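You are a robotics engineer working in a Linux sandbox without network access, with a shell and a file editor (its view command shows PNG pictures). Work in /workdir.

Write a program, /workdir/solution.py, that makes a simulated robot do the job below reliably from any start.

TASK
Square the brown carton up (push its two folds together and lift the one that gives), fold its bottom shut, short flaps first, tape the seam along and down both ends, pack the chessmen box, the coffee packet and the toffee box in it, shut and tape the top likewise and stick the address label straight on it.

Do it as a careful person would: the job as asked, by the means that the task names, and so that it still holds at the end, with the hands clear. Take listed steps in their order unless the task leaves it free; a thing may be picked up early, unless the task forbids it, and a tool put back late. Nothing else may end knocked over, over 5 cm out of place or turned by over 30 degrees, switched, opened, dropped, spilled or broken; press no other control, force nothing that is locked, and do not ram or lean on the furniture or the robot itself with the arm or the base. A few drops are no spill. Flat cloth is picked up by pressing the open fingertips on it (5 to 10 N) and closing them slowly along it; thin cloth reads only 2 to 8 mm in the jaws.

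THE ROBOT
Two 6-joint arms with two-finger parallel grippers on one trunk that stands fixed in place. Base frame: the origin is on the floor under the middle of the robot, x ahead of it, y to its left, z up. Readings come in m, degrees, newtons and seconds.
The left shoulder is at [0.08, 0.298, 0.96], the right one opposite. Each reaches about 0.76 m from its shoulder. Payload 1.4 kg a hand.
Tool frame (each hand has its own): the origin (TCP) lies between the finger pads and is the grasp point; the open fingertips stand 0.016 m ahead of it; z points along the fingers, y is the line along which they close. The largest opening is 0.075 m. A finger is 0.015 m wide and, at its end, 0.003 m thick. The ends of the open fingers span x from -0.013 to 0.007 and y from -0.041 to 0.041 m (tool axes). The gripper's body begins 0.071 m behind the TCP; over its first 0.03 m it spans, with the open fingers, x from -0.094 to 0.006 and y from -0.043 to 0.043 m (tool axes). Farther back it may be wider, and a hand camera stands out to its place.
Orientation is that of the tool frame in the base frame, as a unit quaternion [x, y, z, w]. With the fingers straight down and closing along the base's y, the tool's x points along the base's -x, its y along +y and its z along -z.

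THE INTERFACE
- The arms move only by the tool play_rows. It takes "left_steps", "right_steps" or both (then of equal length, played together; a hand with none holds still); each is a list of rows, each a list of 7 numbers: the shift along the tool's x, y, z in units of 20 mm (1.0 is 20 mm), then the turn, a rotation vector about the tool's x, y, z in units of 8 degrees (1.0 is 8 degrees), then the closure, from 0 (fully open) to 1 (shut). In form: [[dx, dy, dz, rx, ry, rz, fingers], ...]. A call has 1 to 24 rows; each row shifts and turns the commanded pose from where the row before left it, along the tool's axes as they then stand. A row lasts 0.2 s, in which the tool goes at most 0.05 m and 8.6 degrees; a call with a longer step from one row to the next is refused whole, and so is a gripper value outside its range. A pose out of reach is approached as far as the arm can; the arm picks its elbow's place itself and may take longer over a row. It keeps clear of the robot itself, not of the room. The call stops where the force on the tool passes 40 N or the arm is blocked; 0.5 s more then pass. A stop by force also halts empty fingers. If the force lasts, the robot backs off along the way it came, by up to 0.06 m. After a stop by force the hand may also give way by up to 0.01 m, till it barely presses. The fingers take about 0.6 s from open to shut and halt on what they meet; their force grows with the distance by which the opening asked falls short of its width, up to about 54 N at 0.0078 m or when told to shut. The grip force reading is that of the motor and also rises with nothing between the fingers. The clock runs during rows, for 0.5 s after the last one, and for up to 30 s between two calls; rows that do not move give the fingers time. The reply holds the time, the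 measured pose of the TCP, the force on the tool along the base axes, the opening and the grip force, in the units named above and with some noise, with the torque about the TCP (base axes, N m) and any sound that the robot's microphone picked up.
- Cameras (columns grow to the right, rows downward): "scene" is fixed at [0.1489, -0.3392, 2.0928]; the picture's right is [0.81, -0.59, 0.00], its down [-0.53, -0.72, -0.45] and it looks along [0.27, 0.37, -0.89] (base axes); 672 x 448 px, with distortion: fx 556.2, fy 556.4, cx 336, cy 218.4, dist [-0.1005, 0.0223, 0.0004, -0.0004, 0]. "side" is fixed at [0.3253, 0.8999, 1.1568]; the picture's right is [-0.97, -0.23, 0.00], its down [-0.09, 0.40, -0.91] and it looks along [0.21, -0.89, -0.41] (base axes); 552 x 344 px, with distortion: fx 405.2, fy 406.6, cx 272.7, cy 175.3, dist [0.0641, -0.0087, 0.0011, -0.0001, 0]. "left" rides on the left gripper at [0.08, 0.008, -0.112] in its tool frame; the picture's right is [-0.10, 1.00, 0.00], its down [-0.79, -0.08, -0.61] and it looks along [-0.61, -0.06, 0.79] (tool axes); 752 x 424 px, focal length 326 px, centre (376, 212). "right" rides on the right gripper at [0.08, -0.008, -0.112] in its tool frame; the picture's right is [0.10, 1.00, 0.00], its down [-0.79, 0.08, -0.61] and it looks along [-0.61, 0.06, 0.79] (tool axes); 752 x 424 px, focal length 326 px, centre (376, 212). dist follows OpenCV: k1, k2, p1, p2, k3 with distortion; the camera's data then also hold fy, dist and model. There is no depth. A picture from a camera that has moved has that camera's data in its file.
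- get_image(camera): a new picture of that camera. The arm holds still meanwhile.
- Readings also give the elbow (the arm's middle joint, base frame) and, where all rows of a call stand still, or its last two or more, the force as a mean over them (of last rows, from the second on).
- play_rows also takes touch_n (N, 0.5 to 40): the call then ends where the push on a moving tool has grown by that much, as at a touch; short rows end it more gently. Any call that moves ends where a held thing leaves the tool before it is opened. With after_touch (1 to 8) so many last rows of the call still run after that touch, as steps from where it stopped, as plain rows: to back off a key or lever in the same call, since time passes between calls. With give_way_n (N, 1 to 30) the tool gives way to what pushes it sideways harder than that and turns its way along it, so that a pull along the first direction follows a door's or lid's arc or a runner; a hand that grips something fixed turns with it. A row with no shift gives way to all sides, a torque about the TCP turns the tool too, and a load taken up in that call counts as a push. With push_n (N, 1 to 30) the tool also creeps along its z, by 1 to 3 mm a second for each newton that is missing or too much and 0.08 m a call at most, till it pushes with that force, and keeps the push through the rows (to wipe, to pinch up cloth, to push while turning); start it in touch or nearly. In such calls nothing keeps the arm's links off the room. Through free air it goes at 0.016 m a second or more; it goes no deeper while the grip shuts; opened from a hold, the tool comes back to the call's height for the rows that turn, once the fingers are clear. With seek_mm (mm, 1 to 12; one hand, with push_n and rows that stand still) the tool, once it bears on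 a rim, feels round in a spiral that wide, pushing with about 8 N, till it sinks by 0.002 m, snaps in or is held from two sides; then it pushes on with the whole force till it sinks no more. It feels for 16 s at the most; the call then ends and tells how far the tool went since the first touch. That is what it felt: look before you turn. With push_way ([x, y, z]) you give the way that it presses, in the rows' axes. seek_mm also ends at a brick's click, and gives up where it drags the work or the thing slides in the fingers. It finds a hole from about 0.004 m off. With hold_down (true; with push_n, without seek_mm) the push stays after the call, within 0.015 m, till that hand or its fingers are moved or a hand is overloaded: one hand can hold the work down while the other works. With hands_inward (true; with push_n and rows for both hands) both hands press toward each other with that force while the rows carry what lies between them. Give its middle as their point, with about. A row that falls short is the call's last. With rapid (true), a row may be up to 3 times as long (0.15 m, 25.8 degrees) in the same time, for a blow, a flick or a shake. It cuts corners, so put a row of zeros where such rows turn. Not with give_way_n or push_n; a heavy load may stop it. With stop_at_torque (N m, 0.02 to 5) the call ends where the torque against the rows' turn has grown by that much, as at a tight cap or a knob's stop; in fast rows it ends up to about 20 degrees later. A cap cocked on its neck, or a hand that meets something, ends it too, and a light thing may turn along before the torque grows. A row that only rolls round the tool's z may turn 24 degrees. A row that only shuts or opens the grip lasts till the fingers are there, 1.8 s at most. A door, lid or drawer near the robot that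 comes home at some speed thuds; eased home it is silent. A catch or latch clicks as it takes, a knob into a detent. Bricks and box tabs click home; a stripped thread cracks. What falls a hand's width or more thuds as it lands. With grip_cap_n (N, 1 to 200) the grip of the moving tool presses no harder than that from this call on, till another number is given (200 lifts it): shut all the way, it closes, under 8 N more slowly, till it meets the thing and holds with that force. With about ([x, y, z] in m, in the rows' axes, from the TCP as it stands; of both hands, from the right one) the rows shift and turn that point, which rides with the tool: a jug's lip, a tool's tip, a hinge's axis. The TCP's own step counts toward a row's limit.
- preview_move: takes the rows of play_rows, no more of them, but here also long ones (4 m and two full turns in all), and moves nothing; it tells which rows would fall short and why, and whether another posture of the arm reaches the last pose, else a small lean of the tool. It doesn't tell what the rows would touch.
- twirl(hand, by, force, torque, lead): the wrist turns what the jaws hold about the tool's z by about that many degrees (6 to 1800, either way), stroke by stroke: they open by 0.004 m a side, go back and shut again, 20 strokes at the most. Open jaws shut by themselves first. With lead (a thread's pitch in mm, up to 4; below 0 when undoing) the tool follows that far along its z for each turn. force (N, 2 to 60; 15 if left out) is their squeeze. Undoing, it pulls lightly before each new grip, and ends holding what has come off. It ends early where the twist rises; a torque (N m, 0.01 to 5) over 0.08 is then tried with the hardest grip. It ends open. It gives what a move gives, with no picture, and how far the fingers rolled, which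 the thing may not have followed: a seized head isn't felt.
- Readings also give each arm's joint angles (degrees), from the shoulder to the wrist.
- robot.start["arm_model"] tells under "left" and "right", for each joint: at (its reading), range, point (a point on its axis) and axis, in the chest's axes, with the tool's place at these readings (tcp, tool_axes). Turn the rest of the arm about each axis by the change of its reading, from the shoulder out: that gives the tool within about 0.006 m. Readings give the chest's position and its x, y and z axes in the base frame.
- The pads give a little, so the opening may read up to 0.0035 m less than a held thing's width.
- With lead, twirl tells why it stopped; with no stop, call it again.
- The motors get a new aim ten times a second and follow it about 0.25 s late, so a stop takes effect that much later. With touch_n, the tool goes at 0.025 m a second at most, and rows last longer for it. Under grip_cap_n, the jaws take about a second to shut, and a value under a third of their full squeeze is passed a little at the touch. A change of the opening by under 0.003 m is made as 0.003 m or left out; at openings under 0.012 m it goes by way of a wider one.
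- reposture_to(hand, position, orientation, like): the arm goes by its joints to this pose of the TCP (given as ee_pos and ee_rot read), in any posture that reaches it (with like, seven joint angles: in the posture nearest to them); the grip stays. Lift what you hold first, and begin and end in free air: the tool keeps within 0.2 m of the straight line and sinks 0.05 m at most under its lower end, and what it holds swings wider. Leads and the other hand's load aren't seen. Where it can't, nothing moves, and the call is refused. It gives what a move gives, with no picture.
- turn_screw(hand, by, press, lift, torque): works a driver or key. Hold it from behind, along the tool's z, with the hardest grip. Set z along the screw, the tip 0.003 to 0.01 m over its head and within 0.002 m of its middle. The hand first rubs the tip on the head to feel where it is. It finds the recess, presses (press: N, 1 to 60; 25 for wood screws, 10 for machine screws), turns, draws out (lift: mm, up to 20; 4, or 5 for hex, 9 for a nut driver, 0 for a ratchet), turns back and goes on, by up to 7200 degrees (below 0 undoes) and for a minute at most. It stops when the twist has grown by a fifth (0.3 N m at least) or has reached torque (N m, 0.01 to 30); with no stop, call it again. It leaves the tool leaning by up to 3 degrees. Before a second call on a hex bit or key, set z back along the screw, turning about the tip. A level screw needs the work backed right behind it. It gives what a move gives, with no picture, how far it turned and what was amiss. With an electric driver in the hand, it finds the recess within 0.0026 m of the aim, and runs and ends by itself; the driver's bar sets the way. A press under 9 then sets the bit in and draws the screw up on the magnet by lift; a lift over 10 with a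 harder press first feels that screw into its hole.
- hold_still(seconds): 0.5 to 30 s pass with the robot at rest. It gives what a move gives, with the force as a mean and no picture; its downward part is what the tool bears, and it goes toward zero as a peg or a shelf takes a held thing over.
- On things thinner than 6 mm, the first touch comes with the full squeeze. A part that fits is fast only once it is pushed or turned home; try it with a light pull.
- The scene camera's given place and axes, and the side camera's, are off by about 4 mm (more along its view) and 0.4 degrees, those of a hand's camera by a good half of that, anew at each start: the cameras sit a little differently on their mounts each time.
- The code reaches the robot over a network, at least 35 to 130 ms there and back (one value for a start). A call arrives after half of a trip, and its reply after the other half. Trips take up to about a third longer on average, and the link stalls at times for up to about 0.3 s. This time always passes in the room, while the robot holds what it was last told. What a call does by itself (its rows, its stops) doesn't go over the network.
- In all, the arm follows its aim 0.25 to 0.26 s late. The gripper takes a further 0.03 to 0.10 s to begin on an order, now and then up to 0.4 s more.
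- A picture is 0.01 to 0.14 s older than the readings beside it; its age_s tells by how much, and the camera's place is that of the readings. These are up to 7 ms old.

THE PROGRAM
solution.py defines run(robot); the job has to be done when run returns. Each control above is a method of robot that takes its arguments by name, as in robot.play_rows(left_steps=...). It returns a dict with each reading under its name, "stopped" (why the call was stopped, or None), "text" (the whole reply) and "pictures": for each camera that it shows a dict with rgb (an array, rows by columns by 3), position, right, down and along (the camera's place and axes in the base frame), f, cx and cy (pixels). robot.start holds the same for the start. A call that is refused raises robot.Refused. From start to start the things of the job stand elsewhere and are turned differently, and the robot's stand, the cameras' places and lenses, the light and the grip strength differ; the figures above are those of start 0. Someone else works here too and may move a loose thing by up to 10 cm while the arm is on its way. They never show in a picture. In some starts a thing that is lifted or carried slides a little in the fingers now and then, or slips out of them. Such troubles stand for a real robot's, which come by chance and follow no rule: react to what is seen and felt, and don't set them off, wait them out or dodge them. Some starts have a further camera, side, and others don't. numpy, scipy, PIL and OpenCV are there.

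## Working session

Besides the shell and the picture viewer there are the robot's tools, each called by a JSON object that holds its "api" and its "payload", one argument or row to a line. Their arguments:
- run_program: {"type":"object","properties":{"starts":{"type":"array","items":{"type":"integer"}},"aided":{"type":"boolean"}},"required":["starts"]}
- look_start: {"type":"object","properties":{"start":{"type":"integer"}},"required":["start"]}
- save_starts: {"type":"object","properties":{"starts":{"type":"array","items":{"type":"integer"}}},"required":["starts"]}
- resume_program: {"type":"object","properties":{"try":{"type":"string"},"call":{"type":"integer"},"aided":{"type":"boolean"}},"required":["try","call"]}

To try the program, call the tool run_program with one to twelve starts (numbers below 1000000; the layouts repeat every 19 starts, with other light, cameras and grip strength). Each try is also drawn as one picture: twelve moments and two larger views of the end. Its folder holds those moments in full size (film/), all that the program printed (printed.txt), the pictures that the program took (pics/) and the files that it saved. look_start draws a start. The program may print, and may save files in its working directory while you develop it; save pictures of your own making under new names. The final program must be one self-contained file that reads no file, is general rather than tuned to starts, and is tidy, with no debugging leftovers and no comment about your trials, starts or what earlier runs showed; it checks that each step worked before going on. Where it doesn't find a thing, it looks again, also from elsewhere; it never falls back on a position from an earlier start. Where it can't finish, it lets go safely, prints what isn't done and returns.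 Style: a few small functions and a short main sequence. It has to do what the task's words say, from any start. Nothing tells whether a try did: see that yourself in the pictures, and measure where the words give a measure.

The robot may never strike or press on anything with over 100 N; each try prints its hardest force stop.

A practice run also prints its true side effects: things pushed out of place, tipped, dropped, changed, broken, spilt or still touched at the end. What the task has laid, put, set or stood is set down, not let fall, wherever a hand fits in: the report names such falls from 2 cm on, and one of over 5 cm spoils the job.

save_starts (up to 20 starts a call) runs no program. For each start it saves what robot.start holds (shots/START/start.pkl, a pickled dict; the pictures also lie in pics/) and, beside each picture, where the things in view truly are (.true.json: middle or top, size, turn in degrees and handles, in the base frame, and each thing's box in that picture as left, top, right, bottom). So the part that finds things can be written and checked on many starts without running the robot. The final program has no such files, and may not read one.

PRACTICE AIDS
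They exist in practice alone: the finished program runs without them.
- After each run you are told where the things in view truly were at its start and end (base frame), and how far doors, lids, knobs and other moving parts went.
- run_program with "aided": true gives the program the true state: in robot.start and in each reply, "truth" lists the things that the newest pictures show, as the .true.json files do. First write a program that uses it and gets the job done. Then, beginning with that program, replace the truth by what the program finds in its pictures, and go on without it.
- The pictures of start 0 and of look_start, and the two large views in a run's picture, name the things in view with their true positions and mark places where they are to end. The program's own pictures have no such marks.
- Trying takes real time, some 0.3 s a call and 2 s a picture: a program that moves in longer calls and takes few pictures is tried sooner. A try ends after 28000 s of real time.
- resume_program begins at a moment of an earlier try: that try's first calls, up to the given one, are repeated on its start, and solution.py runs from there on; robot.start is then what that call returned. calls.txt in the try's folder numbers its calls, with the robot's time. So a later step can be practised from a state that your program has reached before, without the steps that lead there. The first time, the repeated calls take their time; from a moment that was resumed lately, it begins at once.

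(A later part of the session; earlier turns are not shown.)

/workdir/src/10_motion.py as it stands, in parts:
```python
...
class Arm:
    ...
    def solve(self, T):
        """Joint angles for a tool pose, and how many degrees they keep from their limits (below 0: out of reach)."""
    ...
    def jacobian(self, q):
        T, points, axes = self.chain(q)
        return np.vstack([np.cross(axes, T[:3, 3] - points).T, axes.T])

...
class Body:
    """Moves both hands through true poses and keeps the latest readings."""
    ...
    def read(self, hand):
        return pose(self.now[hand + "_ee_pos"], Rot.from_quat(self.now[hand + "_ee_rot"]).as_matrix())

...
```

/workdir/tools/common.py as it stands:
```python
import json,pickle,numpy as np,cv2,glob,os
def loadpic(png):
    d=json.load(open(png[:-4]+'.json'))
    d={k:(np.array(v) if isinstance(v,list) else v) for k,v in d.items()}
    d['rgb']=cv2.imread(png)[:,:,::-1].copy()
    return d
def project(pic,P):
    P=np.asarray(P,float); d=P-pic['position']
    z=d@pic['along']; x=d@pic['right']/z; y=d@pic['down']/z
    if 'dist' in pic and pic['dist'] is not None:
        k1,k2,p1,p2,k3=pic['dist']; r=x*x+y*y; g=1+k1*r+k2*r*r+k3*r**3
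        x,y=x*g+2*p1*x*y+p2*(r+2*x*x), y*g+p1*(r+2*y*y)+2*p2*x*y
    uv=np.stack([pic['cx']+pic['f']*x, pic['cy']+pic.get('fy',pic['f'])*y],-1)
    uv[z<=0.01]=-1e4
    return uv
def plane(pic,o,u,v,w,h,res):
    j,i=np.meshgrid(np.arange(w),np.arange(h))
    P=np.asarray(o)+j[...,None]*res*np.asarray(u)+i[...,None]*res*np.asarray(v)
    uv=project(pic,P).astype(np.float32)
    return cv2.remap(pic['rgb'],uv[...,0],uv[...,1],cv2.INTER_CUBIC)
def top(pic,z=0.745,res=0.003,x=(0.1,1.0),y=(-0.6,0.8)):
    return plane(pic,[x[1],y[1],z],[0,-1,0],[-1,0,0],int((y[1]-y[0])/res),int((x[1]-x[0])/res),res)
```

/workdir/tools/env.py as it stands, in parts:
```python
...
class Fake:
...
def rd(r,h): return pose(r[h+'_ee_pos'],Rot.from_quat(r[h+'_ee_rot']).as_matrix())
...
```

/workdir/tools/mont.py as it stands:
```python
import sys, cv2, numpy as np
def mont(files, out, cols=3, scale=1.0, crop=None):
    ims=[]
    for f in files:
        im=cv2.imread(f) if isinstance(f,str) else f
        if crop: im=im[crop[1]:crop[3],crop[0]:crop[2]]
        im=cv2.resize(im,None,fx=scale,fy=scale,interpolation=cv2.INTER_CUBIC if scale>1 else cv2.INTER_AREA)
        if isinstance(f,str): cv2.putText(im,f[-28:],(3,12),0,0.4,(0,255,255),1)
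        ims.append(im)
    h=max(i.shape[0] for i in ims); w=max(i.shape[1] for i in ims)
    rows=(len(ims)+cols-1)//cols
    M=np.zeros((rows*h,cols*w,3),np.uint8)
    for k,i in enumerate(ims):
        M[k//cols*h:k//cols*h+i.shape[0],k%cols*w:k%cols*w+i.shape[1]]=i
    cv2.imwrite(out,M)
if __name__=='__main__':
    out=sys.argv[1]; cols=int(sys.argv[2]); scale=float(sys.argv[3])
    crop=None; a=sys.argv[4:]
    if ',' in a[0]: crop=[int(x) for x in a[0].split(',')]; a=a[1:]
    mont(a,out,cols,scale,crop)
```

```bash
cd /workdir; cat src/20_vision.py; cat tools/env.py; cat tools/mk.sh
```

```text
CUBE = np.array([[i, j, k] for i in (0, 1) for j in (0, 1) for k in (0, 1)])
EDGES = np.array([(a, a | bit) for a in range(8) for bit in (1, 2, 4) if not a & bit])


def block(x, y, z):
    """The corners of a box with these spans."""
    return np.where(CUBE, [x[1], y[1], z[1]], [x[0], y[0], z[0]]).astype(float)


class View:
    """A picture, its camera and the part of it that the robot doesn't hide."""

    def __init__(self, picture):
        R = np.column_stack([picture[k] for k in ("right", "down", "along")])
        self.pose = self.given = pose(picture["position"], Rot.from_matrix(R).as_matrix())
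        self.focal = np.array([picture["f"], picture.get("fy", picture["f"])])
        self.centre = np.array([picture["cx"], picture["cy"]]) - 0.5
        self.dist = picture.get("dist", np.zeros(5))
        self.rgb = cv2.GaussianBlur(picture["rgb"].astype(np.float32), (0, 0), 0.7)
        grey = (np.ptp(self.rgb, axis=2) < 0.2 * self.rgb.max(2)) & (self.rgb.max(2) > 90) & (self.rgb.max(2) < 250)
        if grey.sum() > 2000:
            cast = np.median(self.rgb[grey] / self.rgb[grey].mean(1, keepdims=True), axis=0)
            self.rgb /= cast
        self.free = np.ones(self.rgb.shape[:2], np.uint8)

    def pixels(self, p):
        """Where points in the camera's own frame show."""
        k1, k2, p1, p2, k3 = self.dist
        x, y = np.moveaxis(np.clip(p[..., :2] / np.maximum(p[..., 2:], 0.004), -20, 20), -1, 0)
        r = np.minimum(x * x + y * y, 1.5)
        g = 1 + r * (k1 + r * (k2 + r * k3))
        return np.stack([x * g + 2 * p1 * x * y + p2 * (r + 2 * x * x), y * g + p1 * (r + 2 * y * y) + 2 * p2 * x * y], -1) * self.focal + self.centre

    def local(self, p):
        return at(inv(self.pose), p)

    def project(self, p):
        return self.pixels(self.local(p))

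    def cover(self, shapes):
        """The mask of convex shapes, given by their corners in the camera's frame."""
        mask = np.zeros_like(self.free)
        for shape in shapes:
            if shape[:, 2].max() > 0.004:
                cv2.fillConvexPoly(mask, cv2.convexHull(np.round(self.pixels(shape) * 8).astype(np.int32)), 1, shift=3)
        return mask


def sample(image, uv):
    flat = np.asarray(uv, np.float32).reshape(len(uv), -1, 2)
    return cv2.remap(image, flat[..., 0], flat[..., 1], cv2.INTER_LINEAR).reshape(np.shape(uv)[:-1] + image.shape[2:])


def ramp(value, low, high):
    return np.clip((value - low) / (high - low), 0, 1)


def brown(rgb):
    r, g, b = np.moveaxis(rgb, -1, 0)
    hue = (g - b) / np.maximum(r - b, 1)
    return (ramp((r - b) / (r + 12), 0.1, 0.5) * ramp(hue, 0.33, 0.5)).astype(np.float32)


def outline(view, boxes, spacing=5):
    """Points on the silhouette of boxes, as weights on their corners, with their outward normals."""
    corners = boxes.reshape(-1, 3)
    pairs = (EDGES + 8 * np.arange(len(boxes))[:, None, None]).reshape(-1, 2)
    pairs = pairs[(corners[pairs, 2] > 0.02).all(1)]
    ends = view.pixels(corners)[pairs]
    along = ends[:, 1] - ends[:, 0]
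    length = np.linalg.norm(along, axis=1)
    counts = np.minimum(length / spacing, 60).astype(int) * (length > 2 * spacing)
    edge = np.repeat(np.arange(len(pairs)), counts)
    if not len(edge):
        return np.zeros((0, len(corners))), np.zeros((0, 2))
    s = np.concatenate([(np.arange(n) + 0.5) / n for n in counts if n])
    weights = np.zeros((len(edge), len(corners)))
    weights[np.arange(len(edge))[:, None], pairs[edge]] = np.column_stack([1 - s, s])
    uv = view.pixels(weights @ corners)
    normal = along[edge][:, ::-1] * [1, -1] / length[edge, None]
    covered = np.zeros((2, len(uv)), bool)
    for box in boxes:
        hull = cv2.convexHull(view.pixels(box).astype(np.float32))[:, 0]
        side = np.roll(hull, -1, 0) - hull
        for k, sign in enumerate((1, -1)):
            for gap in (0.05, 3):
                d = (uv + sign * gap * normal)[:, None] - hull
                covered[k] |= (side[:, 0] * d[..., 1] - side[:, 1] * d[..., 0] >= 0).all(1)
    normal[covered[0]] *= -1
    keep = covered[0] != covered[1]
    return weights[keep], normal[keep]


def match(view, score, uv, normal, reach):
    """For each outline point, the nearest clear fall of the score along its normal, and whether there is one."""
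    if not len(uv):
        return uv, np.zeros(0, bool), np.zeros(0, bool)
    steps = np.arange(-reach - 4, reach + 4.1, 0.5)
    line = uv[:, None] + steps[:, None] * normal[:, None]
    values, free = sample(score, line), sample(view.free.astype(np.float32), line) > 0.99
    near = values[:, 5:-11] + values[:, 7:-9] - values[:, 9:-7] - values[:, 11:-5]
    wide = (values[:, :-16] - values[:, 16:]) * (free[:, :-16] & free[:, 16:])
    best = np.argmax((near + wide) * (wide > 0.3) * (1 - 0.5 * (steps[8:-8] / reach) ** 2), axis=1)
    rows = np.arange(len(uv))
    found = (wide[rows, best] > 0.3) & (best > 0) & (best < near.shape[1] - 1)
    return line[rows, best + 8], found, free[:, len(steps) // 2]


def fit(views, scores, model, x, spread, reaches, prior=None):
    """Adjust x until model(x), boxes in each camera's frame, lies on the pictured outlines.

    Returns x, the share of the outline that is met in each view, and what is left of x's spread."""
    x, spread = np.array(x, float), np.array(spread, float)
    prior = x.copy() if prior is None else prior
    for reach in reaches:
        seen, shown = [], []
        for view, score, boxes in zip(views, scores, model(x)):
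            weights, normal = outline(view, boxes)
            target, found, free = match(view, score, view.pixels(weights @ boxes.reshape(-1, 3)), normal, reach)
            seen.append((weights[found], normal[found], target[found]))
            shown.append(free.sum())

        def misses(x):
            return [((v.pixels(w @ b.reshape(-1, 3)) - t) * n).sum(1) for v, b, (w, n, t) in zip(views, model(x), seen)]

        for _ in range(2):
            r = np.concatenate(misses(x))
            J = np.column_stack([(np.concatenate(misses(x + 0.01 * d)) - r) / 0.01 for d in np.diag(spread)])
            step = np.zeros(len(x))
            for scale in (reach / 2, reach / 4, reach / 5, reach / 5):
                w = 0.3 / (1 + ((r + J @ step) / scale) ** 2) / max(1, reach / 6) ** 2
                H = J.T * w @ J + np.eye(len(x))
                step = -np.linalg.solve(H, J.T @ (w * r) + (x - prior) / spread)
            x += step * spread
    met = np.array([(np.abs(r) < 2).sum() / max(n, 12) for r, n in zip(misses(x), shown)])
    return x, met, np.sqrt(np.diag(inv(H))) * spread


def nudge(x):
    """A pose from a shift and a rotation vector in degrees."""
    return pose(x[:3], Rot.from_rotvec(np.radians(x[3:6])).as_matrix())


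LONG, WIDE, CARD, FLAP = 0.22, 0.15, 0.0035, 0.075


def carton(angle=90, bottom=(0, 0, 0, 0), top=(0, 0, 0, 0)):
    """Walls and flaps (front, right, back, left) about the carton's middle: x along the seam, z toward its top."""
    way = np.array([np.cos(np.radians(angle)), np.sin(np.radians(angle)), 0])
    corner, boxes = -(LONG * X + WIDE * way) / 2, []
    for i, (length, along) in enumerate(((LONG, X), (WIDE, way), (LONG, -X), (WIDE, -way))):
        wall = pose(corner, np.column_stack([along, np.cross(Z, along), Z]))
        half = 0.047 if i % 2 else 0.0507
        boxes.append(at(wall, block((0, length), (-CARD, 0), (-half, half))))
        for sign, fold in ((-1, bottom[i]), (1, top[i])):
            hinge = wall @ pose((0, 0, sign * half), turn(X, -sign * fold))
            boxes.append(at(hinge, block((0.003, length - 0.003), (-CARD, 0), (0, sign * FLAP))))
        corner = corner + length * along
    return np.array(boxes)
import sys,glob; sys.path.insert(0,'/workdir/tools')
from common import *
from mont import mont
for f in sorted(glob.glob('/workdir/src/*.py')): exec(compile(open(f).read(),f,'exec'))
class Fake:
    def __init__(s,n): s.start=pickle.load(open(f'/workdir/shots/{n}/start.pkl','rb'))
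def truth0(s):
    T={}
    for c in ['scene','left','right','side']:
        for t in json.load(open(f'/workdir/shots/{s}/pics/000_{c}.true.json'))['things']: T[t['name']]=t
    return T
def line(im,pic,P,col=(0,255,0),closed=True,s=1):
    P=np.array(P); 
    if closed: P=np.vstack([P,P[:1]])
    for a,c in zip(P,P[1:]):
        uv=project(pic,np.linspace(a,c,12))
        for u,v in zip(uv,uv[1:]):
            if abs(u).max()<3000 and abs(v).max()<3000: cv2.line(im,tuple((((u+.5)*s-.5)*16).astype(int)),tuple((((v+.5)*s-.5)*16).astype(int)),col,1,cv2.LINE_AA,4)
def rect(t,z=None):
    T=pose(t['centre'],turn(Z,t['yaw'])); a,c,h=np.array(t['size'])/2
    return at(T,[[a,c,h],[-a,c,h],[-a,-c,h],[a,-c,h]])
def draw(view,boxes,col=(0,255,0),im=None,local=False):
    if im is None: im=np.clip(view.rgb[:,:,::-1]*(0.6+0.4*view.free[...,None]),0,255).astype(np.uint8).copy()
    B=boxes if local else view.local(boxes)
    w,n=outline(view,B,2)
    for u in view.pixels(w@B.reshape(-1,3)):
        if 0<=u[0]<im.shape[1]-1 and 0<=u[1]<im.shape[0]-1: im[int(round(u[1])),int(round(u[0]))]=col
    return im
def rd(r,h): return pose(r[h+'_ee_pos'],Rot.from_quat(r[h+'_ee_rot']).as_matrix())
def jq(r,h): return np.array(r[h+'_joint angles'])[[0,1,3,4,5,6]]
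def vec(T): return np.r_[T[:3,3]*1000,np.degrees(Rot.from_matrix(T[:3,:3]).as_rotvec())]
#!/bin/bash
cd /workdir; cat src/*.py "$1" > solution.py; python3 -m py_compile solution.py
```

{"api": "run_program", "payload": {
  "starts": [16],
  "aided": true
}}

```text
start 16: the program ran to its end; ended at 14 s after 13 calls; force stops 0; side effects: parcel is still touched; parcel right is still touched; parcel left is still touched; parcel gun is still touched; picture: runs/009_start16/film.png
truly, at the start (base frame, m): brown carton middle [0.425, 0.19, 0.742], turned -90.0 degrees; chessmen box middle [0.528, -0.234, 0.761], turned 90.0 degrees; brown carton inside top [0.38, 0.19, 0.818], turned -90.0 degrees; coffee packet middle [0.655, -0.317, 0.76], turned -19.0 degrees; toffee box middle [0.601, 0.009, 0.757], turned 64.0 degrees; address label middle [0.355, -0.255, 0.815], turned -90.0 degrees; brown carton front bottom flap middle [0.336, 0.19, 0.742], turned to 0.0 degrees (shut 90.0, open 0.0); brown carton back bottom flap middle [0.336, 0.04, 0.751], turned to 0.0 degrees (shut 90.0, open 0.0); brown carton left bottom flap middle [0.34, 0.225, 0.748], turned to 0.0 degrees (shut 90.0, open 0.0); brown carton right bottom flap middle [0.34, 0.005, 0.744], turned to -0.0 degrees (shut 90.0, open 0.0); brown carton back wall middle [0.425, 0.04, 0.751], turned to 178.0 degrees (shut 90.0, open 0.0); brown carton left wall middle [0.425, 0.225, 0.748], turned to 2.0 degrees (shut 90.0, open 0.0); brown carton right wall middle [0.425, 0.005, 0.744], turned to 2.0 degrees (shut 90.0, open 0.0); brown carton front top flap middle [0.514, 0.19, 0.742], turned to 0.0 degrees (shut 90.0, open 0.0); brown carton back top flap middle [0.514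, 0.04, 0.751], turned to 0.0 degrees (shut 90.0, open 0.0); brown carton left top flap middle [0.51, 0.225, 0.748], turned to 0.0 degrees (shut 90.0, open 0.0)
truly, at the end (base frame, m): brown carton middle [0.422, 0.189, 0.742], turned -90.0 degrees; chessmen box middle [0.528, -0.234, 0.761], turned 90.0 degrees; brown carton inside top [0.378, 0.189, 0.818], turned -90.0 degrees; coffee packet middle [0.655, -0.317, 0.76], turned -19.0 degrees; toffee box middle [0.601, 0.009, 0.757], turned 64.0 degrees; address label middle [0.355, -0.255, 0.815], turned -90.0 degrees; brown carton left wall middle [0.422, 0.224, 0.749], turned to 2.2 degrees (shut 90.0, open 0.0); brown carton right wall middle [0.423, 0.004, 0.745], turned to 2.2 degrees (shut 90.0, open 0.0); brown carton left top flap middle [0.507, 0.224, 0.749], turned to 0.0 degrees (shut 90.0, open 0.0); brown carton back wall middle [0.423, 0.039, 0.751], turned to 177.8 degrees (shut 90.0, open 0.0); brown carton left bottom flap middle [0.337, 0.224, 0.749], turned to 0.0 degrees (shut 90.0, open 0.0); brown carton right bottom flap middle [0.338, 0.004, 0.745], turned to -0.0 degrees (shut 90.0, open 0.0); brown carton back top flap middle [0.511, 0.039, 0.751], turned to 0.0 degrees (shut 90.0, open 0.0); brown carton front top flap middle [0.511, 0.189, 0.742], turned to 0.0 degrees (shut 90.0, open 0.0); brown carton front bottom flap middle [0.333, 0.189, 0.742], turned to 0.0 degrees (shut 90.0, open 0.0); brown carton back bottom flap middle [0.334, 0.039, 0.751], turned to 0.0 degrees (shut 90.0, open 0.0)
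truly, parts that move: brown carton front bottom flap turns from 90 (shut) to 0 (open) degrees: 0 at the start, 0 to 0 on the way, 0 at the end; brown carton back bottom flap turns from 90 (shut) to 0 (open) degrees: 0 at the start, 0 to 0 on the way, 0 at the end; brown carton left bottom flap turns from 90 (shut) to 0 (open) degrees: 0 at the start, 0 to 0 on the way, 0 at the end; brown carton right bottom flap turns from 90 (shut) to 0 (open) degrees: -0 at the start, -0 to -0 on the way, -0 at the end; brown carton back wall turns from 90 (shut) to 0 (open) degrees: 178 at the start, 177.8 to 178 on the way, 177.8 at the end; brown carton left wall turns from 90 (shut) to 0 (open) degrees: 2 at the start, 2 to 2.2 on the way, 2.2 at the end; brown carton right wall turns from 90 (shut) to 0 (open) degrees: 2 at the start, 2 to 2.2 on the way, 2.2 at the end; brown carton front top flap turns from 90 (shut) to 0 (open) degrees: 0 at the start, 0 to 0 on the way, 0 at the end
```

```bash
cd /workdir; cat runs/009_start16/printed.txt | cut -c1-220; ls runs/009_start16/pics runs/009_start16/film
```

```text
table #4 l tip=[0.4197 0.3135 0.7376] lag=[-5.3  1.2 -2.5] a=1.4 F=[-2.7 -2.3  7.3] o=0.0 m=33
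table #4 r tip=[ 0.4205 -0.0849  0.735 ] lag=[-4.5 -2.6 -5.1] a=1.4 F=[-2.8 -1.8  6.1] o=0.0 m=53
-0.004400666581113599 -0.007033332910361567
0.0045 0.0087 3 #7 l tip=[0.4212 0.2983 0.7413] lag=[-3.8 -4.   3.1] a=1.4 F=[1.1 6.3 5.1] o=0.0 m=34
0.0045 0.0087 3 #7 r tip=[ 0.4244 -0.0687  0.7408] lag=[-0.6  3.6  1. ] a=0.6 F=[ 3.2 -4.7 -1.4] o=0.0 m=53
 t=10 C=[0.424, 0.191, 0.742] y=-90.0 t=0 fbf=0 lbf=0 rbf=-0 btf=0 ftf=0 ltf=0 rtf=-0 bw=178 lw=2 rw=2
0.0045 0.0087 8 #8 l tip=[0.42   0.2955 0.7405] lag=[-5.  -6.8  2.4] a=1.7 F=[-3.7 12.   8.8] o=0.0 m=34
0.0045 0.0087 8 #8 r tip=[ 0.4242 -0.0662  0.7419] lag=[-0.8  6.1  2.2] a=1.4 F=[  5.8 -13.8  -2.4] o=0.0 m=53
 t=12 C=[0.424, 0.191, 0.742] y=-89.0 t=0 fbf=0 lbf=0 rbf=-0 btf=0 ftf=0 ltf=0 rtf=-0 bw=178 lw=2 rw=2
0.0045 0.0087 8 #9 l tip=[0.4196 0.2955 0.7404] lag=[-5.4 -6.8  2.3] a=1.9 F=[ 0.  15.7  8.6] o=0.0 m=34
0.0045 0.0087 8 #9 r tip=[ 0.4225 -0.0664  0.7448] lag=[-2.5  5.9  0. ] a=1.6 F=[  2.1 -13.3  -2.4] o=0.0 m=54
 t=12 C=[0.423, 0.19, 0.743] y=-90.0 t=0 fbf=0 lbf=0 rbf=-0 btf=0 ftf=0 ltf=0 rtf=-0 bw=178 lw=2 rw=2
0.0045 0.0087 14 #10 l tip=[0.4171 0.2902 0.7404] lag=[ -7.9 -12.1   2.3] a=2.5 F=[ 3.9 28.8  9.9] o=0.0 m=34
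0.0045 0.0087 14 #10 r tip=[ 0.421  -0.0647  0.7439] lag=[-4.   7.6 -0.9] a=3.5 F=[  0.7 -23.7  -0.1] o=0.0 m=56
 t=13 C=[0.422, 0.189, 0.742] y=-90.0 t=0 fbf=0 lbf=0 rbf=-0 btf=0 ftf=0 ltf=0 rtf=-0 bw=178 lw=2 rw=2
 t=13 C=[0.422, 0.189, 0.742] y=-90.0 t=0 bbf=0 fbf=0 lbf=0 rbf=-0 btf=0 ftf=0 ltf=0 rtf=-0 bw=178 lw=2 rw=2
                                                                                                                                                                                                                            
runs/009_start16/film:
00_0s.png
01_0s.png
02_5s.png
03_5s.png
04_5s.png
05_5s.png
06_10s.png
07_10s.png
08_10s.png
09_10s.png
10_14s.png
11_14s.png

runs/009_start16/pics:
000_left.json
000_left.png
000_right.json
000_right.png
000_scene.json
000_scene.png
000_side.json
000_side.png
013_side.json
013_side.png
014_left.json
014_left.png
015_right.json
015_right.png
```

View /workdir/runs/009_start16/film.png

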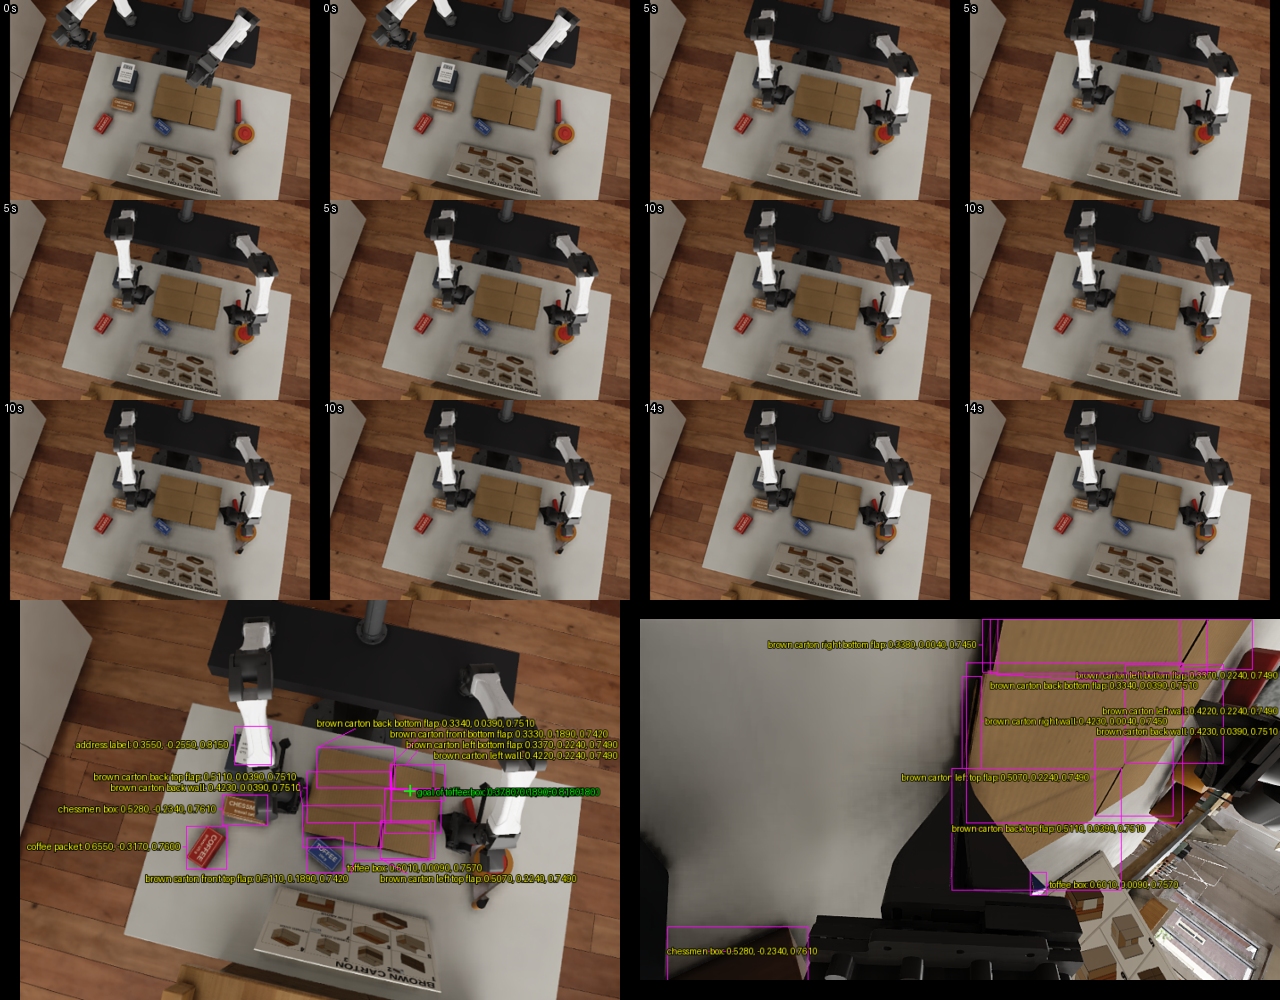

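```bash
cd /workdir; cat runs/006_start16/printed.txt | cut -c1-200 | head -80; echo; cat runs/007_start16/printed.txt | cut -c1-200 | head -50; ls exp
```

```text
dict_keys(['stopped', 'text', 'time', 'left_ee_pos', 'left_ee_rot', 'left_ft_force', 'left_torque', 'left_opening', 'left_gripper_force', 'left_joint angles', 'left_elbow', 'right_ee_pos', 'right_ee_r
dn t=37.7 r p=[ 0.4217 -0.0682  0.763 ] lag=[-0.4  0.2  0.9] a=0.0 F=[ 1.3  1.6 -0.7] o=0.0 q=[27. 43. 99. 22. 82. 29.]
dn t=38.5 r p=[ 0.4216 -0.0686  0.7621] lag=[-0.5 -0.2  1.5] a=0.2 F=[1.  0.2 1.8] o=0.0 q=[27. 43. 99. 22. 82. 29.]
dn t=39.3 r p=[ 0.4218 -0.0682  0.7607] lag=[-0.3  0.2  1.6] a=0.2 F=[-3.  -2.4  1.1] o=0.0 q=[27. 43. 99. 22. 82. 29.]
sq t=40.9 l p=[0.4252 0.3018 0.7553] lag=[0.  1.3 0.2] a=0.2 F=[2.2 2.8 0.3] o=0.0 q=[ 0. 45. 95. 40. 91. -0.]
sq t=40.9 r p=[ 0.422  -0.0668  0.7619] lag=[-0.1 -0.4  0.8] a=0.3 F=[-0.9 -3.1  0. ] o=0.0 q=[27. 43. 99. 22. 82. 29.]
 t=41 C=[0.425, 0.191, 0.742] y=-90.0 t=0 bbf=0 fbf=0 lbf=0 rbf=-0 ftf=0 ltf=0 rtf=-0 bw=178 lw=2 rw=2
sq t=41.7 l p=[0.4252 0.3013 0.7553] lag=[0.  2.8 0.2] a=0.6 F=[2.6 1.7 0.3] o=0.0 q=[ 0. 45. 95. 40. 91. -0.]
sq t=41.7 r p=[ 0.4218 -0.0663  0.7617] lag=[-0.3 -1.9  0.6] a=0.5 F=[-5.9 -4.4  0.8] o=0.0 q=[27. 43. 98. 23. 82. 29.]
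 t=42 C=[0.425, 0.191, 0.742] y=-90.0 t=0 bbf=0 fbf=0 lbf=0 rbf=-0 ftf=0 ltf=0 rtf=-0 bw=178 lw=2 rw=2
sq t=42.5 l p=[0.4253 0.3009 0.7555] lag=[0.1 4.4 0.4] a=1.2 F=[-2.3  2.5  0.7] o=0.0 q=[ 1. 45. 95. 40. 92. -0.]
sq t=42.5 r p=[ 0.4218 -0.0662  0.7616] lag=[-0.3 -3.8  0.5] a=0.8 F=[-0.4 -2.6  0.4] o=0.0 q=[27. 43. 98. 23. 82. 29.]
 t=42 C=[0.425, 0.191, 0.742] y=-90.0 t=0 bbf=0 fbf=0 lbf=0 rbf=-0 ftf=0 ltf=0 rtf=-0 bw=178 lw=2 rw=2
sq t=43.3 l p=[0.4254 0.3006 0.7553] lag=[0.2 6.1 0.2] a=1.6 F=[-1.2  3.4  2.5] o=0.0 q=[ 1. 45. 95. 40. 92. -0.]
sq t=43.3 r p=[ 0.4215 -0.0658  0.7616] lag=[-0.6 -5.4  0.5] a=1.1 F=[-2.1 -4.5  1.4] o=0.0 q=[27. 43. 98. 23. 83. 29.]
 t=43 C=[0.425, 0.191, 0.742] y=-90.0 t=0 bbf=0 fbf=0 lbf=0 rbf=-0 ftf=0 ltf=0 rtf=-0 bw=178 lw=2 rw=2
sq t=44.0 l p=[0.4261 0.3005 0.7557] lag=[0.9 8.  0.6] a=2.0 F=[ 5.3  2.2 -0.8] o=0.0 q=[ 1. 45. 95. 40. 93.  0.]
sq t=44.0 r p=[ 0.4211 -0.0657  0.7614] lag=[-1.  -7.3  0.3] a=1.6 F=[-2.6 -5.2  3.2] o=0.0 q=[28. 43. 97. 24. 83. 30.]
 t=44 C=[0.425, 0.191, 0.742] y=-90.0 t=0 bbf=0 fbf=0 lbf=0 rbf=-0 ftf=0 ltf=0 rtf=-0 bw=178 lw=2 rw=2
2 t=44.9 l p=[0.4257 0.3002 0.7555] lag=[0.5 7.5 0.4] a=2.5 F=[3.3 3.  0.2] o=0.0 q=[ 1. 45. 96. 39. 92.  0.]
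2 t=44.9 r p=[ 0.4194 -0.0662  0.7633] lag=[-2.8 -7.8 -2.8] a=1.8 F=[-2.6 -3.1 -1.1] o=0.0 q=[27. 43. 97. 25. 83. 29.]
2 t=45 C=[0.425, 0.191, 0.742] y=-91.0 t=0 bbf=0 fbf=0 lbf=0 rbf=-0 ftf=0 ltf=0 rtf=-0 bw=178 lw=2 rw=2
4 t=45.6 l p=[0.4257 0.3002 0.7555] lag=[0.5 7.5 0.4] a=2.5 F=[ 2.1  3.2 -0.6] o=0.0 q=[ 1. 45. 96. 39. 92.  0.]
4 t=45.6 r p=[ 0.4198 -0.0659  0.7678] lag=[-2.4 -7.8 -3.3] a=1.8 F=[-0.4 -2.7 -2.6] o=0.0 q=[28. 43. 97. 26. 83. 29.]
4 t=46 C=[0.425, 0.191, 0.743] y=-91.0 t=1 bbf=0 fbf=0 lbf=0 rbf=-0 ftf=0 ltf=0 rtf=-0 bw=178 lw=2 rw=2
10 t=46.6 l p=[0.4256 0.3002 0.7555] lag=[0.4 7.5 0.4] a=2.5 F=[2.9 2.  0.3] o=0.0 q=[ 1. 45. 96. 39. 92.  0.]
10 t=46.6 r p=[ 0.4197 -0.0653  0.7826] lag=[-2.5 -9.1 -3.4] a=2.1 F=[ 0.3 -2.6 -4.9] o=0.0 q=[28. 41. 96. 29. 83. 29.]
10 t=47 C=[0.424, 0.191, 0.748] y=-91.0 t=3 bbf=0 fbf=0 lbf=0 rbf=-0 ftf=0 ltf=0 rtf=-0 bw=178 lw=2 rw=2
20 t=47.8 l p=[0.4256 0.3008 0.7555] lag=[0.4 8.1 0.4] a=2.7 F=[ 2.3  3.4 -0.2] o=0.0 q=[ 1. 45. 96. 39. 93.  0.]
20 t=47.8 r p=[ 0.4179 -0.0621  0.8059] lag=[ -4.3 -12.7  -4.3] a=3.0 F=[ 0.  -4.5 -2. ] o=0.0 q=[28. 39. 93. 34. 84. 30.]
20 t=48 C=[0.424, 0.192, 0.755] y=-91.0 t=7 bbf=0 fbf=0 lbf=0 rbf=-0 ftf=0 ltf=0 rtf=-0 bw=178 lw=2 rw=2
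20 t=48 C=[0.424, 0.192, 0.755] y=-91.0 t=7 bbf=0 fbf=0 lbf=0 rbf=-0 ftf=0 ltf=0 rtf=-0 bw=178 lw=2 rw=2
35 t=49.3 l p=[0.4257 0.3049 0.7558] lag=[ 0.5 12.2  0.7] a=3.8 F=[ 2.5  4.1 -1.5] o=0.0 q=[ 1. 45. 96. 39. 94.  0.]
35 t=49.3 r p=[ 0.4171 -0.051   0.8385] lag=[ -5.1 -19.7  -4.7] a=4.7 F=[-0.6 -7.5 -1.7] o=0.0 q=[30. 38. 87. 42. 86. 31.]
35 t=49 C=[0.424, 0.198, 0.764] y=-91.0 t=12 bbf=0 fbf=0 lbf=0 rbf=-0 ftf=0 ltf=0 rtf=-0 bw=178 lw=2 rw=2
50 t=50.7 l p=[0.4263 0.3113 0.7558] lag=[ 1.1 18.6  0.7] a=5.4 F=[ 3.4  6.7 -0.7] o=0.0 q=[ 1. 45. 96. 39. 95. -0.]
50 t=50.7 r p=[ 0.4139 -0.0352  0.8664] lag=[ -8.3 -30.3  -4. ] a=7.2 F=[ -3.7 -11.1   0.8] o=0.0 q=[33. 38. 79. 51. 88. 33.]
50 t=51 C=[0.423, 0.207, 0.773] y=-92.0 t=16 bbf=0 fbf=0 lbf=0 rbf=-0 ftf=0 ltf=0 rtf=-0 bw=178 lw=2 rw=2
50 t=51 C=[0.423, 0.207, 0.773] y=-92.0 t=16 bbf=0 fbf=0 lbf=0 rbf=-0 ftf=0 ltf=0 rtf=-0 bw=178 lw=2 rw=2
70 t=52.6 l p=[0.4261 0.3229 0.7537] lag=[ 0.9 26.1 -1.9] a=7.4 F=[-2.5  7.4  4.6] o=0.0 q=[-6. 46. 94. 40. 82. -8.]
70 t=52.6 r p=[ 0.409  -0.0134  0.8896] lag=[-13.2 -53.6  -4.7] a=12.8 F=[ -4.3 -18.4   3.6] o=0.0 q=[37. 44. 64. 64. 93. 37.]
70 t=53 C=[0.423, 0.219, 0.78] y=-93.0 t=20 bbf=0 fbf=0 lbf=0 rbf=-0 ftf=0 ltf=0 rtf=-0 bw=178 lw=2 rw=2
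90 t=54.4 l p=[0.4236 0.3264 0.7503] lag=[-1.6 24.5 -4.2] a=7.1 F=[-1.9 12.6 11.5] o=0.0 q=[-14.  52.  88.  48.  63. -18.]
90 t=54.4 r p=[0.4133 0.0778 0.9074] lag=[ -8.9 -13.7   6.3] a=2.6 F=[-4.8 -7.2  4.4] o=0.0 q=[42. 54. 42. 68. 86. 44.]
90 t=54 C=[0.423, 0.213, 0.743] y=-92.0 t=1 bbf=0 lbf=-0 rbf=-0 btf=0 ftf=-0 ltf=0 rtf=-0 bw=100 lw=80 rw=80
90 t=54 C=[0.423, 0.213, 0.743] y=-92.0 t=1 bbf=0 lbf=-0 rbf=-0 btf=0 ftf=-0 ltf=0 rtf=-0 bw=100 lw=80 rw=80
rel t=56 C=[0.427, 0.202, 0.743] y=-91.0 t=1 bbf=0 lbf=-0 rbf=-0 btf=0 ftf=-0 ltf=0 rtf=-0 bw=112 lw=68 rw=68
rel t=59 C=[0.429, 0.187, 0.742] y=-91.0 t=0 bbf=0 fbf=1 lbf=0 rbf=-0 ftf=0 ltf=0 bw=155 lw=25 rw=25
rel t=59 C=[0.429, 0.187, 0.742] y=-91.0 t=0 bbf=0 fbf=1 lbf=0 rbf=-0 ftf=0 ltf=0 bw=155 lw=25 rw=25
                                                                                                                                                                                                        

   STOP stopped in row 7 (left hand): touch th
touch t=8.4 l p=[0.4243 0.3137 0.7537] lag=[0. 0. 0.] a=0.0 F=[1.3 0.3 1.7] o=0.0 q=[-6. 46. 94. 41. 80. -6.]
   STOP stopped in row 7 (right hand): touch t
touch t=10.3 r p=[ 0.4233 -0.0722  0.7623] lag=[0. 0. 0.] a=0.0 F=[ 3.6  0.2 -0.2] o=0.0338 q=[ 19.  45. 101.  17.  62.  25.]
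0.7379315027846024 0.7397369736562025
0 t=11.1 l p=[0.4248 0.3042 0.7548] lag=[-0.2  1.4  0.1] a=0.4 F=[ 3.7  0.4 -0.5] o=0.0 q=[-4. 46. 94. 41. 80. -5.]
0 t=11.1 r p=[ 0.4234 -0.0656  0.7624] lag=[-0.2 -1.6 -0.9] a=0.6 F=[-2.1 -1.6  0.9] o=0.0338 q=[ 20.  45. 100.  17.  63.  26.]
0 t=11 C=[0.425, 0.19, 0.742] y=-90.0 t=0 bbf=0 lbf=0 rbf=-0 btf=0 ftf=0 ltf=0 rtf=-0 bw=178 lw=2 rw=2
0 t=12.1 l p=[0.4249 0.2954 0.754 ] lag=[-0.1 12.6 -0.7] a=3.3 F=[2.8 6.5 2.3] o=0.0 q=[-2. 46. 95. 40. 83. -3.]
0 t=12.1 r p=[ 0.4238 -0.0557  0.7614] lag=[  0.2 -11.7  -1.9] a=2.8 F=[ -2.2 -11.   11.5] o=0.0342 q=[22. 46. 98. 19. 66. 28.]
0 t=12 C=[0.425, 0.185, 0.742] y=-90.0 t=0 bbf=0 lbf=0 rbf=-0 btf=0 ftf=0 ltf=0 rtf=-0 bw=178 lw=2 rw=2
2 t=12.9 l p=[0.4253 0.2934 0.7547] lag=[ 0.3 25.7  0. ] a=6.6 F=[ 6.1 11.7  3.6] o=0.0 q=[-0. 45. 96. 39. 86. -2.]
2 t=12.9 r p=[ 0.4236 -0.053   0.7617] lag=[ -0.  -24.   -6.8] a=6.2 F=[ -2.3 -14.6  10.6] o=0.0346 q=[24. 46. 96. 21. 69. 29.]
2 t=13 C=[0.425, 0.185, 0.742] y=-90.0 t=0 bbf=0 lbf=0 rbf=-0 btf=0 ftf=0 ltf=0 rtf=-0 bw=178 lw=2 rw=2
10 t=13.9 l p=[0.4254 0.2915 0.7549] lag=[ 0.4 35.8  0.2] a=9.5 F=[ 3.1 13.2  5.6] o=0.0 q=[ 1. 45. 96. 39. 89. -1.]
10 t=13.9 r p=[ 0.4211 -0.0514  0.7707] lag=[ -2.5 -32.6 -18.6] a=9.2 F=[  2.3 -11.1  -1.2] o=0.0353 q=[25. 45. 95. 25. 72. 29.]
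10 t=14 C=[0.424, 0.185, 0.744] y=-91.0 t=1 bbf=0 lbf=0 rbf=-0 btf=0 ftf=0 ltf=0 rtf=-0 bw=178 lw=2 rw=2
25 t=15.1 l p=[0.4252 0.2904 0.7543] lag=[ 0.2 20.3 -0.4] a=5.9 F=[-4.6  6.3  3. ] o=0.0 q=[-0. 45. 95. 39. 86. -1.]
25 t=15.1 r p=[ 0.4224 -0.0565  0.8167] lag=[ -1.2 -13.9 -10. ] a=4.8 F=[ 1.9 -3.2 -0.3] o=0.0346 q=[23. 39. 96. 29. 68. 28.]
25 t=15 C=[0.425, 0.182, 0.758] y=-91.0 t=8 bbf=0 lbf=0 rbf=-0 btf=0 ftf=0 ltf=0 rtf=-0 bw=178 lw=2 rw=2
45 t=16.3 l p=[0.4259 0.2747 0.7546] lag=[ 0.9 26.5 -0.1] a=7.3 F=[1.4 9.1 4.6] o=0.0 q=[ 3. 45. 96. 39. 87.  1.]
45 t=16.3 r p=[ 0.4221 -0.0554  0.8621] lag=[ -1.5 -10.8  -7.2] a=3.4 F=[ 1.4 -3.3 -1. ] o=0.0342 q=[23. 34. 92. 36. 66. 28.]
45 t=16 C=[0.425, 0.17, 0.774] y=-91.0 t=17 bbf=0 lbf=0 rbf=-0 btf=0 ftf=0 ltf=0 rtf=-0 bw=178 lw=2 rw=2
70 t=17.5 l p=[0.4267 0.2399 0.7529] lag=[ 1.7 33.3 -1.1] a=9.2 F=[ 3.9 14.3 12.7] o=0.0 q=[ 4. 46. 96. 38. 79.  3.]
70 t=17.5 r p=[ 0.4245 -0.0478  0.8987] lag=[ 0.9 -4.2 -4. ] a=2.0 F=[ 2.4 -0.7 -1.4] o=0.0342 q=[23. 32. 88. 42. 65. 29.]
70 t=18 C=[0.426, 0.142, 0.792] y=-90.0 t=27 bbf=0 lbf=0 rbf=-0 btf=0 ftf=0 ltf=0 rtf=-0 bw=178 lw=2 rw=2
   STOP stopped in row 3 (left hand): the force on the tool passed its limit at 57 N (the readings are from after the stop); the commanded pose is now the mea
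90 t=18.6 l p=[0.4245 0.2446 0.7526] lag=[0. 0. 0.] a=0.0 F=[2.6 2.4 6.7] o=0.0 q=[ 3. 46. 96. 38. 77.  0.]
90 t=18.6 r p=[ 0.4244 -0.047   0.9008] lag=[0. 0. 0.] a=0.0 F=[ 0.9 -1.1  1.7] o=0.0349 q=[23. 32. 87. 42. 65. 29.]
90 t=19 C=[0.425, 0.138, 0.794] y=-90.0 t=29 bbf=0 lbf=0 rbf=-0 btf=0 ftf=-0 ltf=0 rtf=-0 bw=178 lw=2 rw=2
   STOP stopped in row 2 (right hand): the held thing left the tool; the commanded pose is now the measured one
110 t=19.7 l p=[0.4247 0.2465 0.7528] lag=[0. 0. 0.] a=0.0 F=[3.7 2.  2.6] o=0.0 q=[ 1. 46. 95. 38. 74. -1.]
110 t=19.7 r p=[ 0.4234 -0.0397  0.9029] lag=[0. 0. 0.] a=0.0 F=[ 3.5 -1.5  1.2] o=0.0335 q=[24. 32. 86. 43. 64. 30.]
110 t=20 C=[0.424, 0.144, 0.795] y=-90.0 t=29 bbf=0 lbf=0 rbf=-0 btf=0 ftf=-0 ltf=0 rtf=-0 bw=178 lw=2 rw=2
110 t=20 C=[0.424, 0.144, 0.795] y=-90.0 t=29 bbf=0 lbf=0 rbf=-0 btf=0 ftf=-0 ltf=0 rtf=-0 bw=178 lw=2 rw=2
   STOP stopped in row 5 (right hand): the force on the tool passed its limit at 50 N (the readings are from after the stop); the commanded pose is now the me
120 t=21.2 l p=[0.4234 0.2506 0.7498] lag=[0. 0. 0.] a=0.0 F=[3.5 4.7 4.4] o=0.0 q=[-5. 50. 94. 40. 60. -6.]
120 t=21.2 r p=[ 0.4226 -0.0322  0.9045] lag=[0. 0. 0.] a=0.0 F=[ 3.1 -8.8  9.9] o=0.0346 q=[25. 34. 83. 46. 66. 30.]
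120 t=21 C=[0.424, 0.148, 0.796] y=-90.0 t=30 bbf=0 lbf=0 rbf=-0 btf=0 ftf=-0 ltf=0 rtf=-0 bw=178 lw=2 rw=2
130 t=23.0 l p=[0.4286 0.3346 0.752 ] lag=[  3.6  42.5 -44.1] a=17.0 F=[-5.4 11.6 -7. ] o=0.0 q=[-18.  60.  78.  58.  53. -32.]
130 t=23.0 r p=[0.4262 0.045  0.8767] lag=[ 2.6 -3.2  4.7] a=1.0 F=[ -2.5 -21.8  14.3] o=0.0371 q=[32. 43. 76. 38. 66. 38.]
130 t=23 C=[0.431, 0.23, 0.787] y=-90.0 t=24 bbf=0 lbf=0 rbf=-0 btf=0 ftf=-0 ltf=0 rtf=-0 bw=178 lw=2 rw=2
   STOP stopped in row 7 (left hand): the arm was blocked; the commanded pose is now the measured one
140 t=25.3 l p=[0.444  0.3937 0.8108] lag=[0. 0. 0.] a=0.0 F=[ 2.5  0.6 -1. ] o=0.0 q=[-20.  51.  72.  65.  65. -39.]
140 t=25.3 r p=[0.4339 0.0831 0.8858] lag=[0. 0. 0.] a=0.0 F=[-7.6 -5.4 -1. ] o=0.0238 q=[34. 46. 74. 30. 58. 42.]
140 t=25 C=[0.443, 0.294, 0.784] y=-91.0 t=22 bbf=0 lbf=-1 rbf=-0 btf=-0 ltf=0 rtf=0 bw=178 lw=2 rw=2
150 t=27.5 l p=[0.4257 0.2972 0.903 ] lag=[ 0.7 -4.9 10.9] a=4.0 F=[-0.9 -1.5 -3.3] o=0.0 q=[-19.  50.  70.  86.  36. -31.]
150 t=27.5 r p=[0.4254 0.0757 0.8315] lag=[ 1.8 -4.2 -2.8] a=2.0 F=[-6.2 -5.1  0.5] o=0.0335 q=[36. 49. 74. 32. 70. 43.]
150 t=28 C=[0.439, 0.3, 0.767] y=-93.0 t=13 bbf=0 fbf=1 lbf=-1 rbf=-0 btf=-0 ftf=0 rtf=0 bw=178 lw=2 rw=2
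150 t=28 C=[0.439, 0.3, 0.767] y=-93.0 t=13 bbf=0 fbf=1 lbf=-1 rbf=-0 btf=-0 ftf=0 rtf=0 bw=178 lw=2 rw=2
e1.py
e2.py
e3.py
```

```bash
cd /workdir; cat > /tmp/a.py <<'E'
exec(open('/workdir/tools/env.py').read())
L=pickle.load(open('runs/009_start16/log.pkl','rb'))
b=Body(Fake(16))
for r in L:
    if r['name']!='play_rows': continue
    for h in HANDS:
        a=b.arm[h]; q=a.solve(rd(r,h))[0]; qt=a.solve(r['told'][h])[0]
        tau=-np.r_[r[h+'_ft_force'],r[h+'_torque']]@a.jacobian(q)
        print(r['n'],h[0],np.round(qt-q,2),np.round(tau,2), np.round(tau/np.radians(qt-q)) if r['n']>7 else '')
E
python3 /tmp/a.py
```

```text
1 l [ 0.03  0.37 -0.24  0.   -0.37 -0.28] [ 0.07  0.09 -0.5  -0.5  -0.12 -0.05] 
1 r [ 0.05 -0.03  0.04 -0.   -0.   -0.07] [ 0.03 -0.14 -0.17  0.01 -0.03 -0.  ] 
2 l [ 0.08  0.33 -0.18 -0.04 -0.38 -0.22] [-0.04 -0.   -0.81 -0.77 -0.05 -0.07] 
2 r [ 0.02  0.18  0.05 -0.38 -0.16  0.4 ] [-0.43  0.44 -0.14 -0.34  0.23 -0.08] 
3 l [ 0.    0.28 -0.06 -0.09 -0.33 -0.3 ] [-0.01  0.17  0.27  0.09 -0.   -0.04] 
3 r [-0.09 -0.03  0.23 -0.23 -0.2   0.14] [-0.11  0.91  0.58  0.07  0.2  -0.08] 
4 l [-0.    0.56 -0.1  -2.06  0.59 -0.58] [-0.87  2.06 -0.03 -1.03  0.11 -0.13] 
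4 r [-0.04  0.3   0.37 -0.8   1.4  -0.32] [ 0.03  1.84  0.07 -0.5   0.61  0.01] 
5 l [ 0.03  0.23  0.06 -1.09 -0.37 -0.47] [ 1.04  2.18  2.32  0.95 -0.27  0.09] 
5 r [ 0.01 -0.29  0.56 -1.08  0.03  0.33] [-0.03 -0.74 -0.44 -0.07 -0.15  0.04] 
6 l [ 0.04  0.17  0.27 -1.18 -0.42 -0.46] [ 1.2   1.85  1.62  0.47 -0.38  0.06] 
6 r [-0.04 -0.03  0.56 -0.84  0.1   0.26] [ 0.81  0.4   0.92  0.52 -0.25  0.04] 
7 l [ 0.45  0.32  0.07 -0.05 -2.25  0.04] [ 2.33  2.42  1.67  0.24 -0.77  0.05] 
7 r [ 0.37 -0.15 -0.05 -0.85 -1.8   0.62] [ 2.44 -0.26  0.3   0.28 -0.82  0.18] 
8 l [ 1.11  0.53  0.45  1.48 -6.81  1.19] [ 4.57  3.21  1.15 -0.52 -1.6   0.14] [235. 344. 147. -20.  13.   7.]
8 r [ 1.09 -0.05 -0.19 -2.74 -6.    1.88] [ 6.44 -0.61  0.09  0.32 -2.17  0.57] [338. 751. -27.  -7.  21.  17.]
9 l [ 1.08  0.37  0.69  1.14 -6.88  1.35] [ 5.83  3.83  2.45  0.15 -1.65  0.23] [309. 591. 203.   7.  14.  10.]
9 r [ 0.96 -0.08 -0.59 -2.37 -6.25  1.93] [ 5.36 -1.32 -1.21 -0.4  -1.9   0.55] [318. 915. 117.  10.  17.  16.]
10 l [  1.9    0.99   0.34   3.5  -11.72   2.52] [10.36  5.62  4.91  1.35 -3.05  0.77] [313. 325. 839.  22.  15.  17.]
10 r [  1.52  -0.03  -0.53  -5.38 -12.56   3.41] [ 8.88 -1.29 -2.5  -1.32 -2.88  0.87] [ 336. 2620.  268.   14.   13.   15.]
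```

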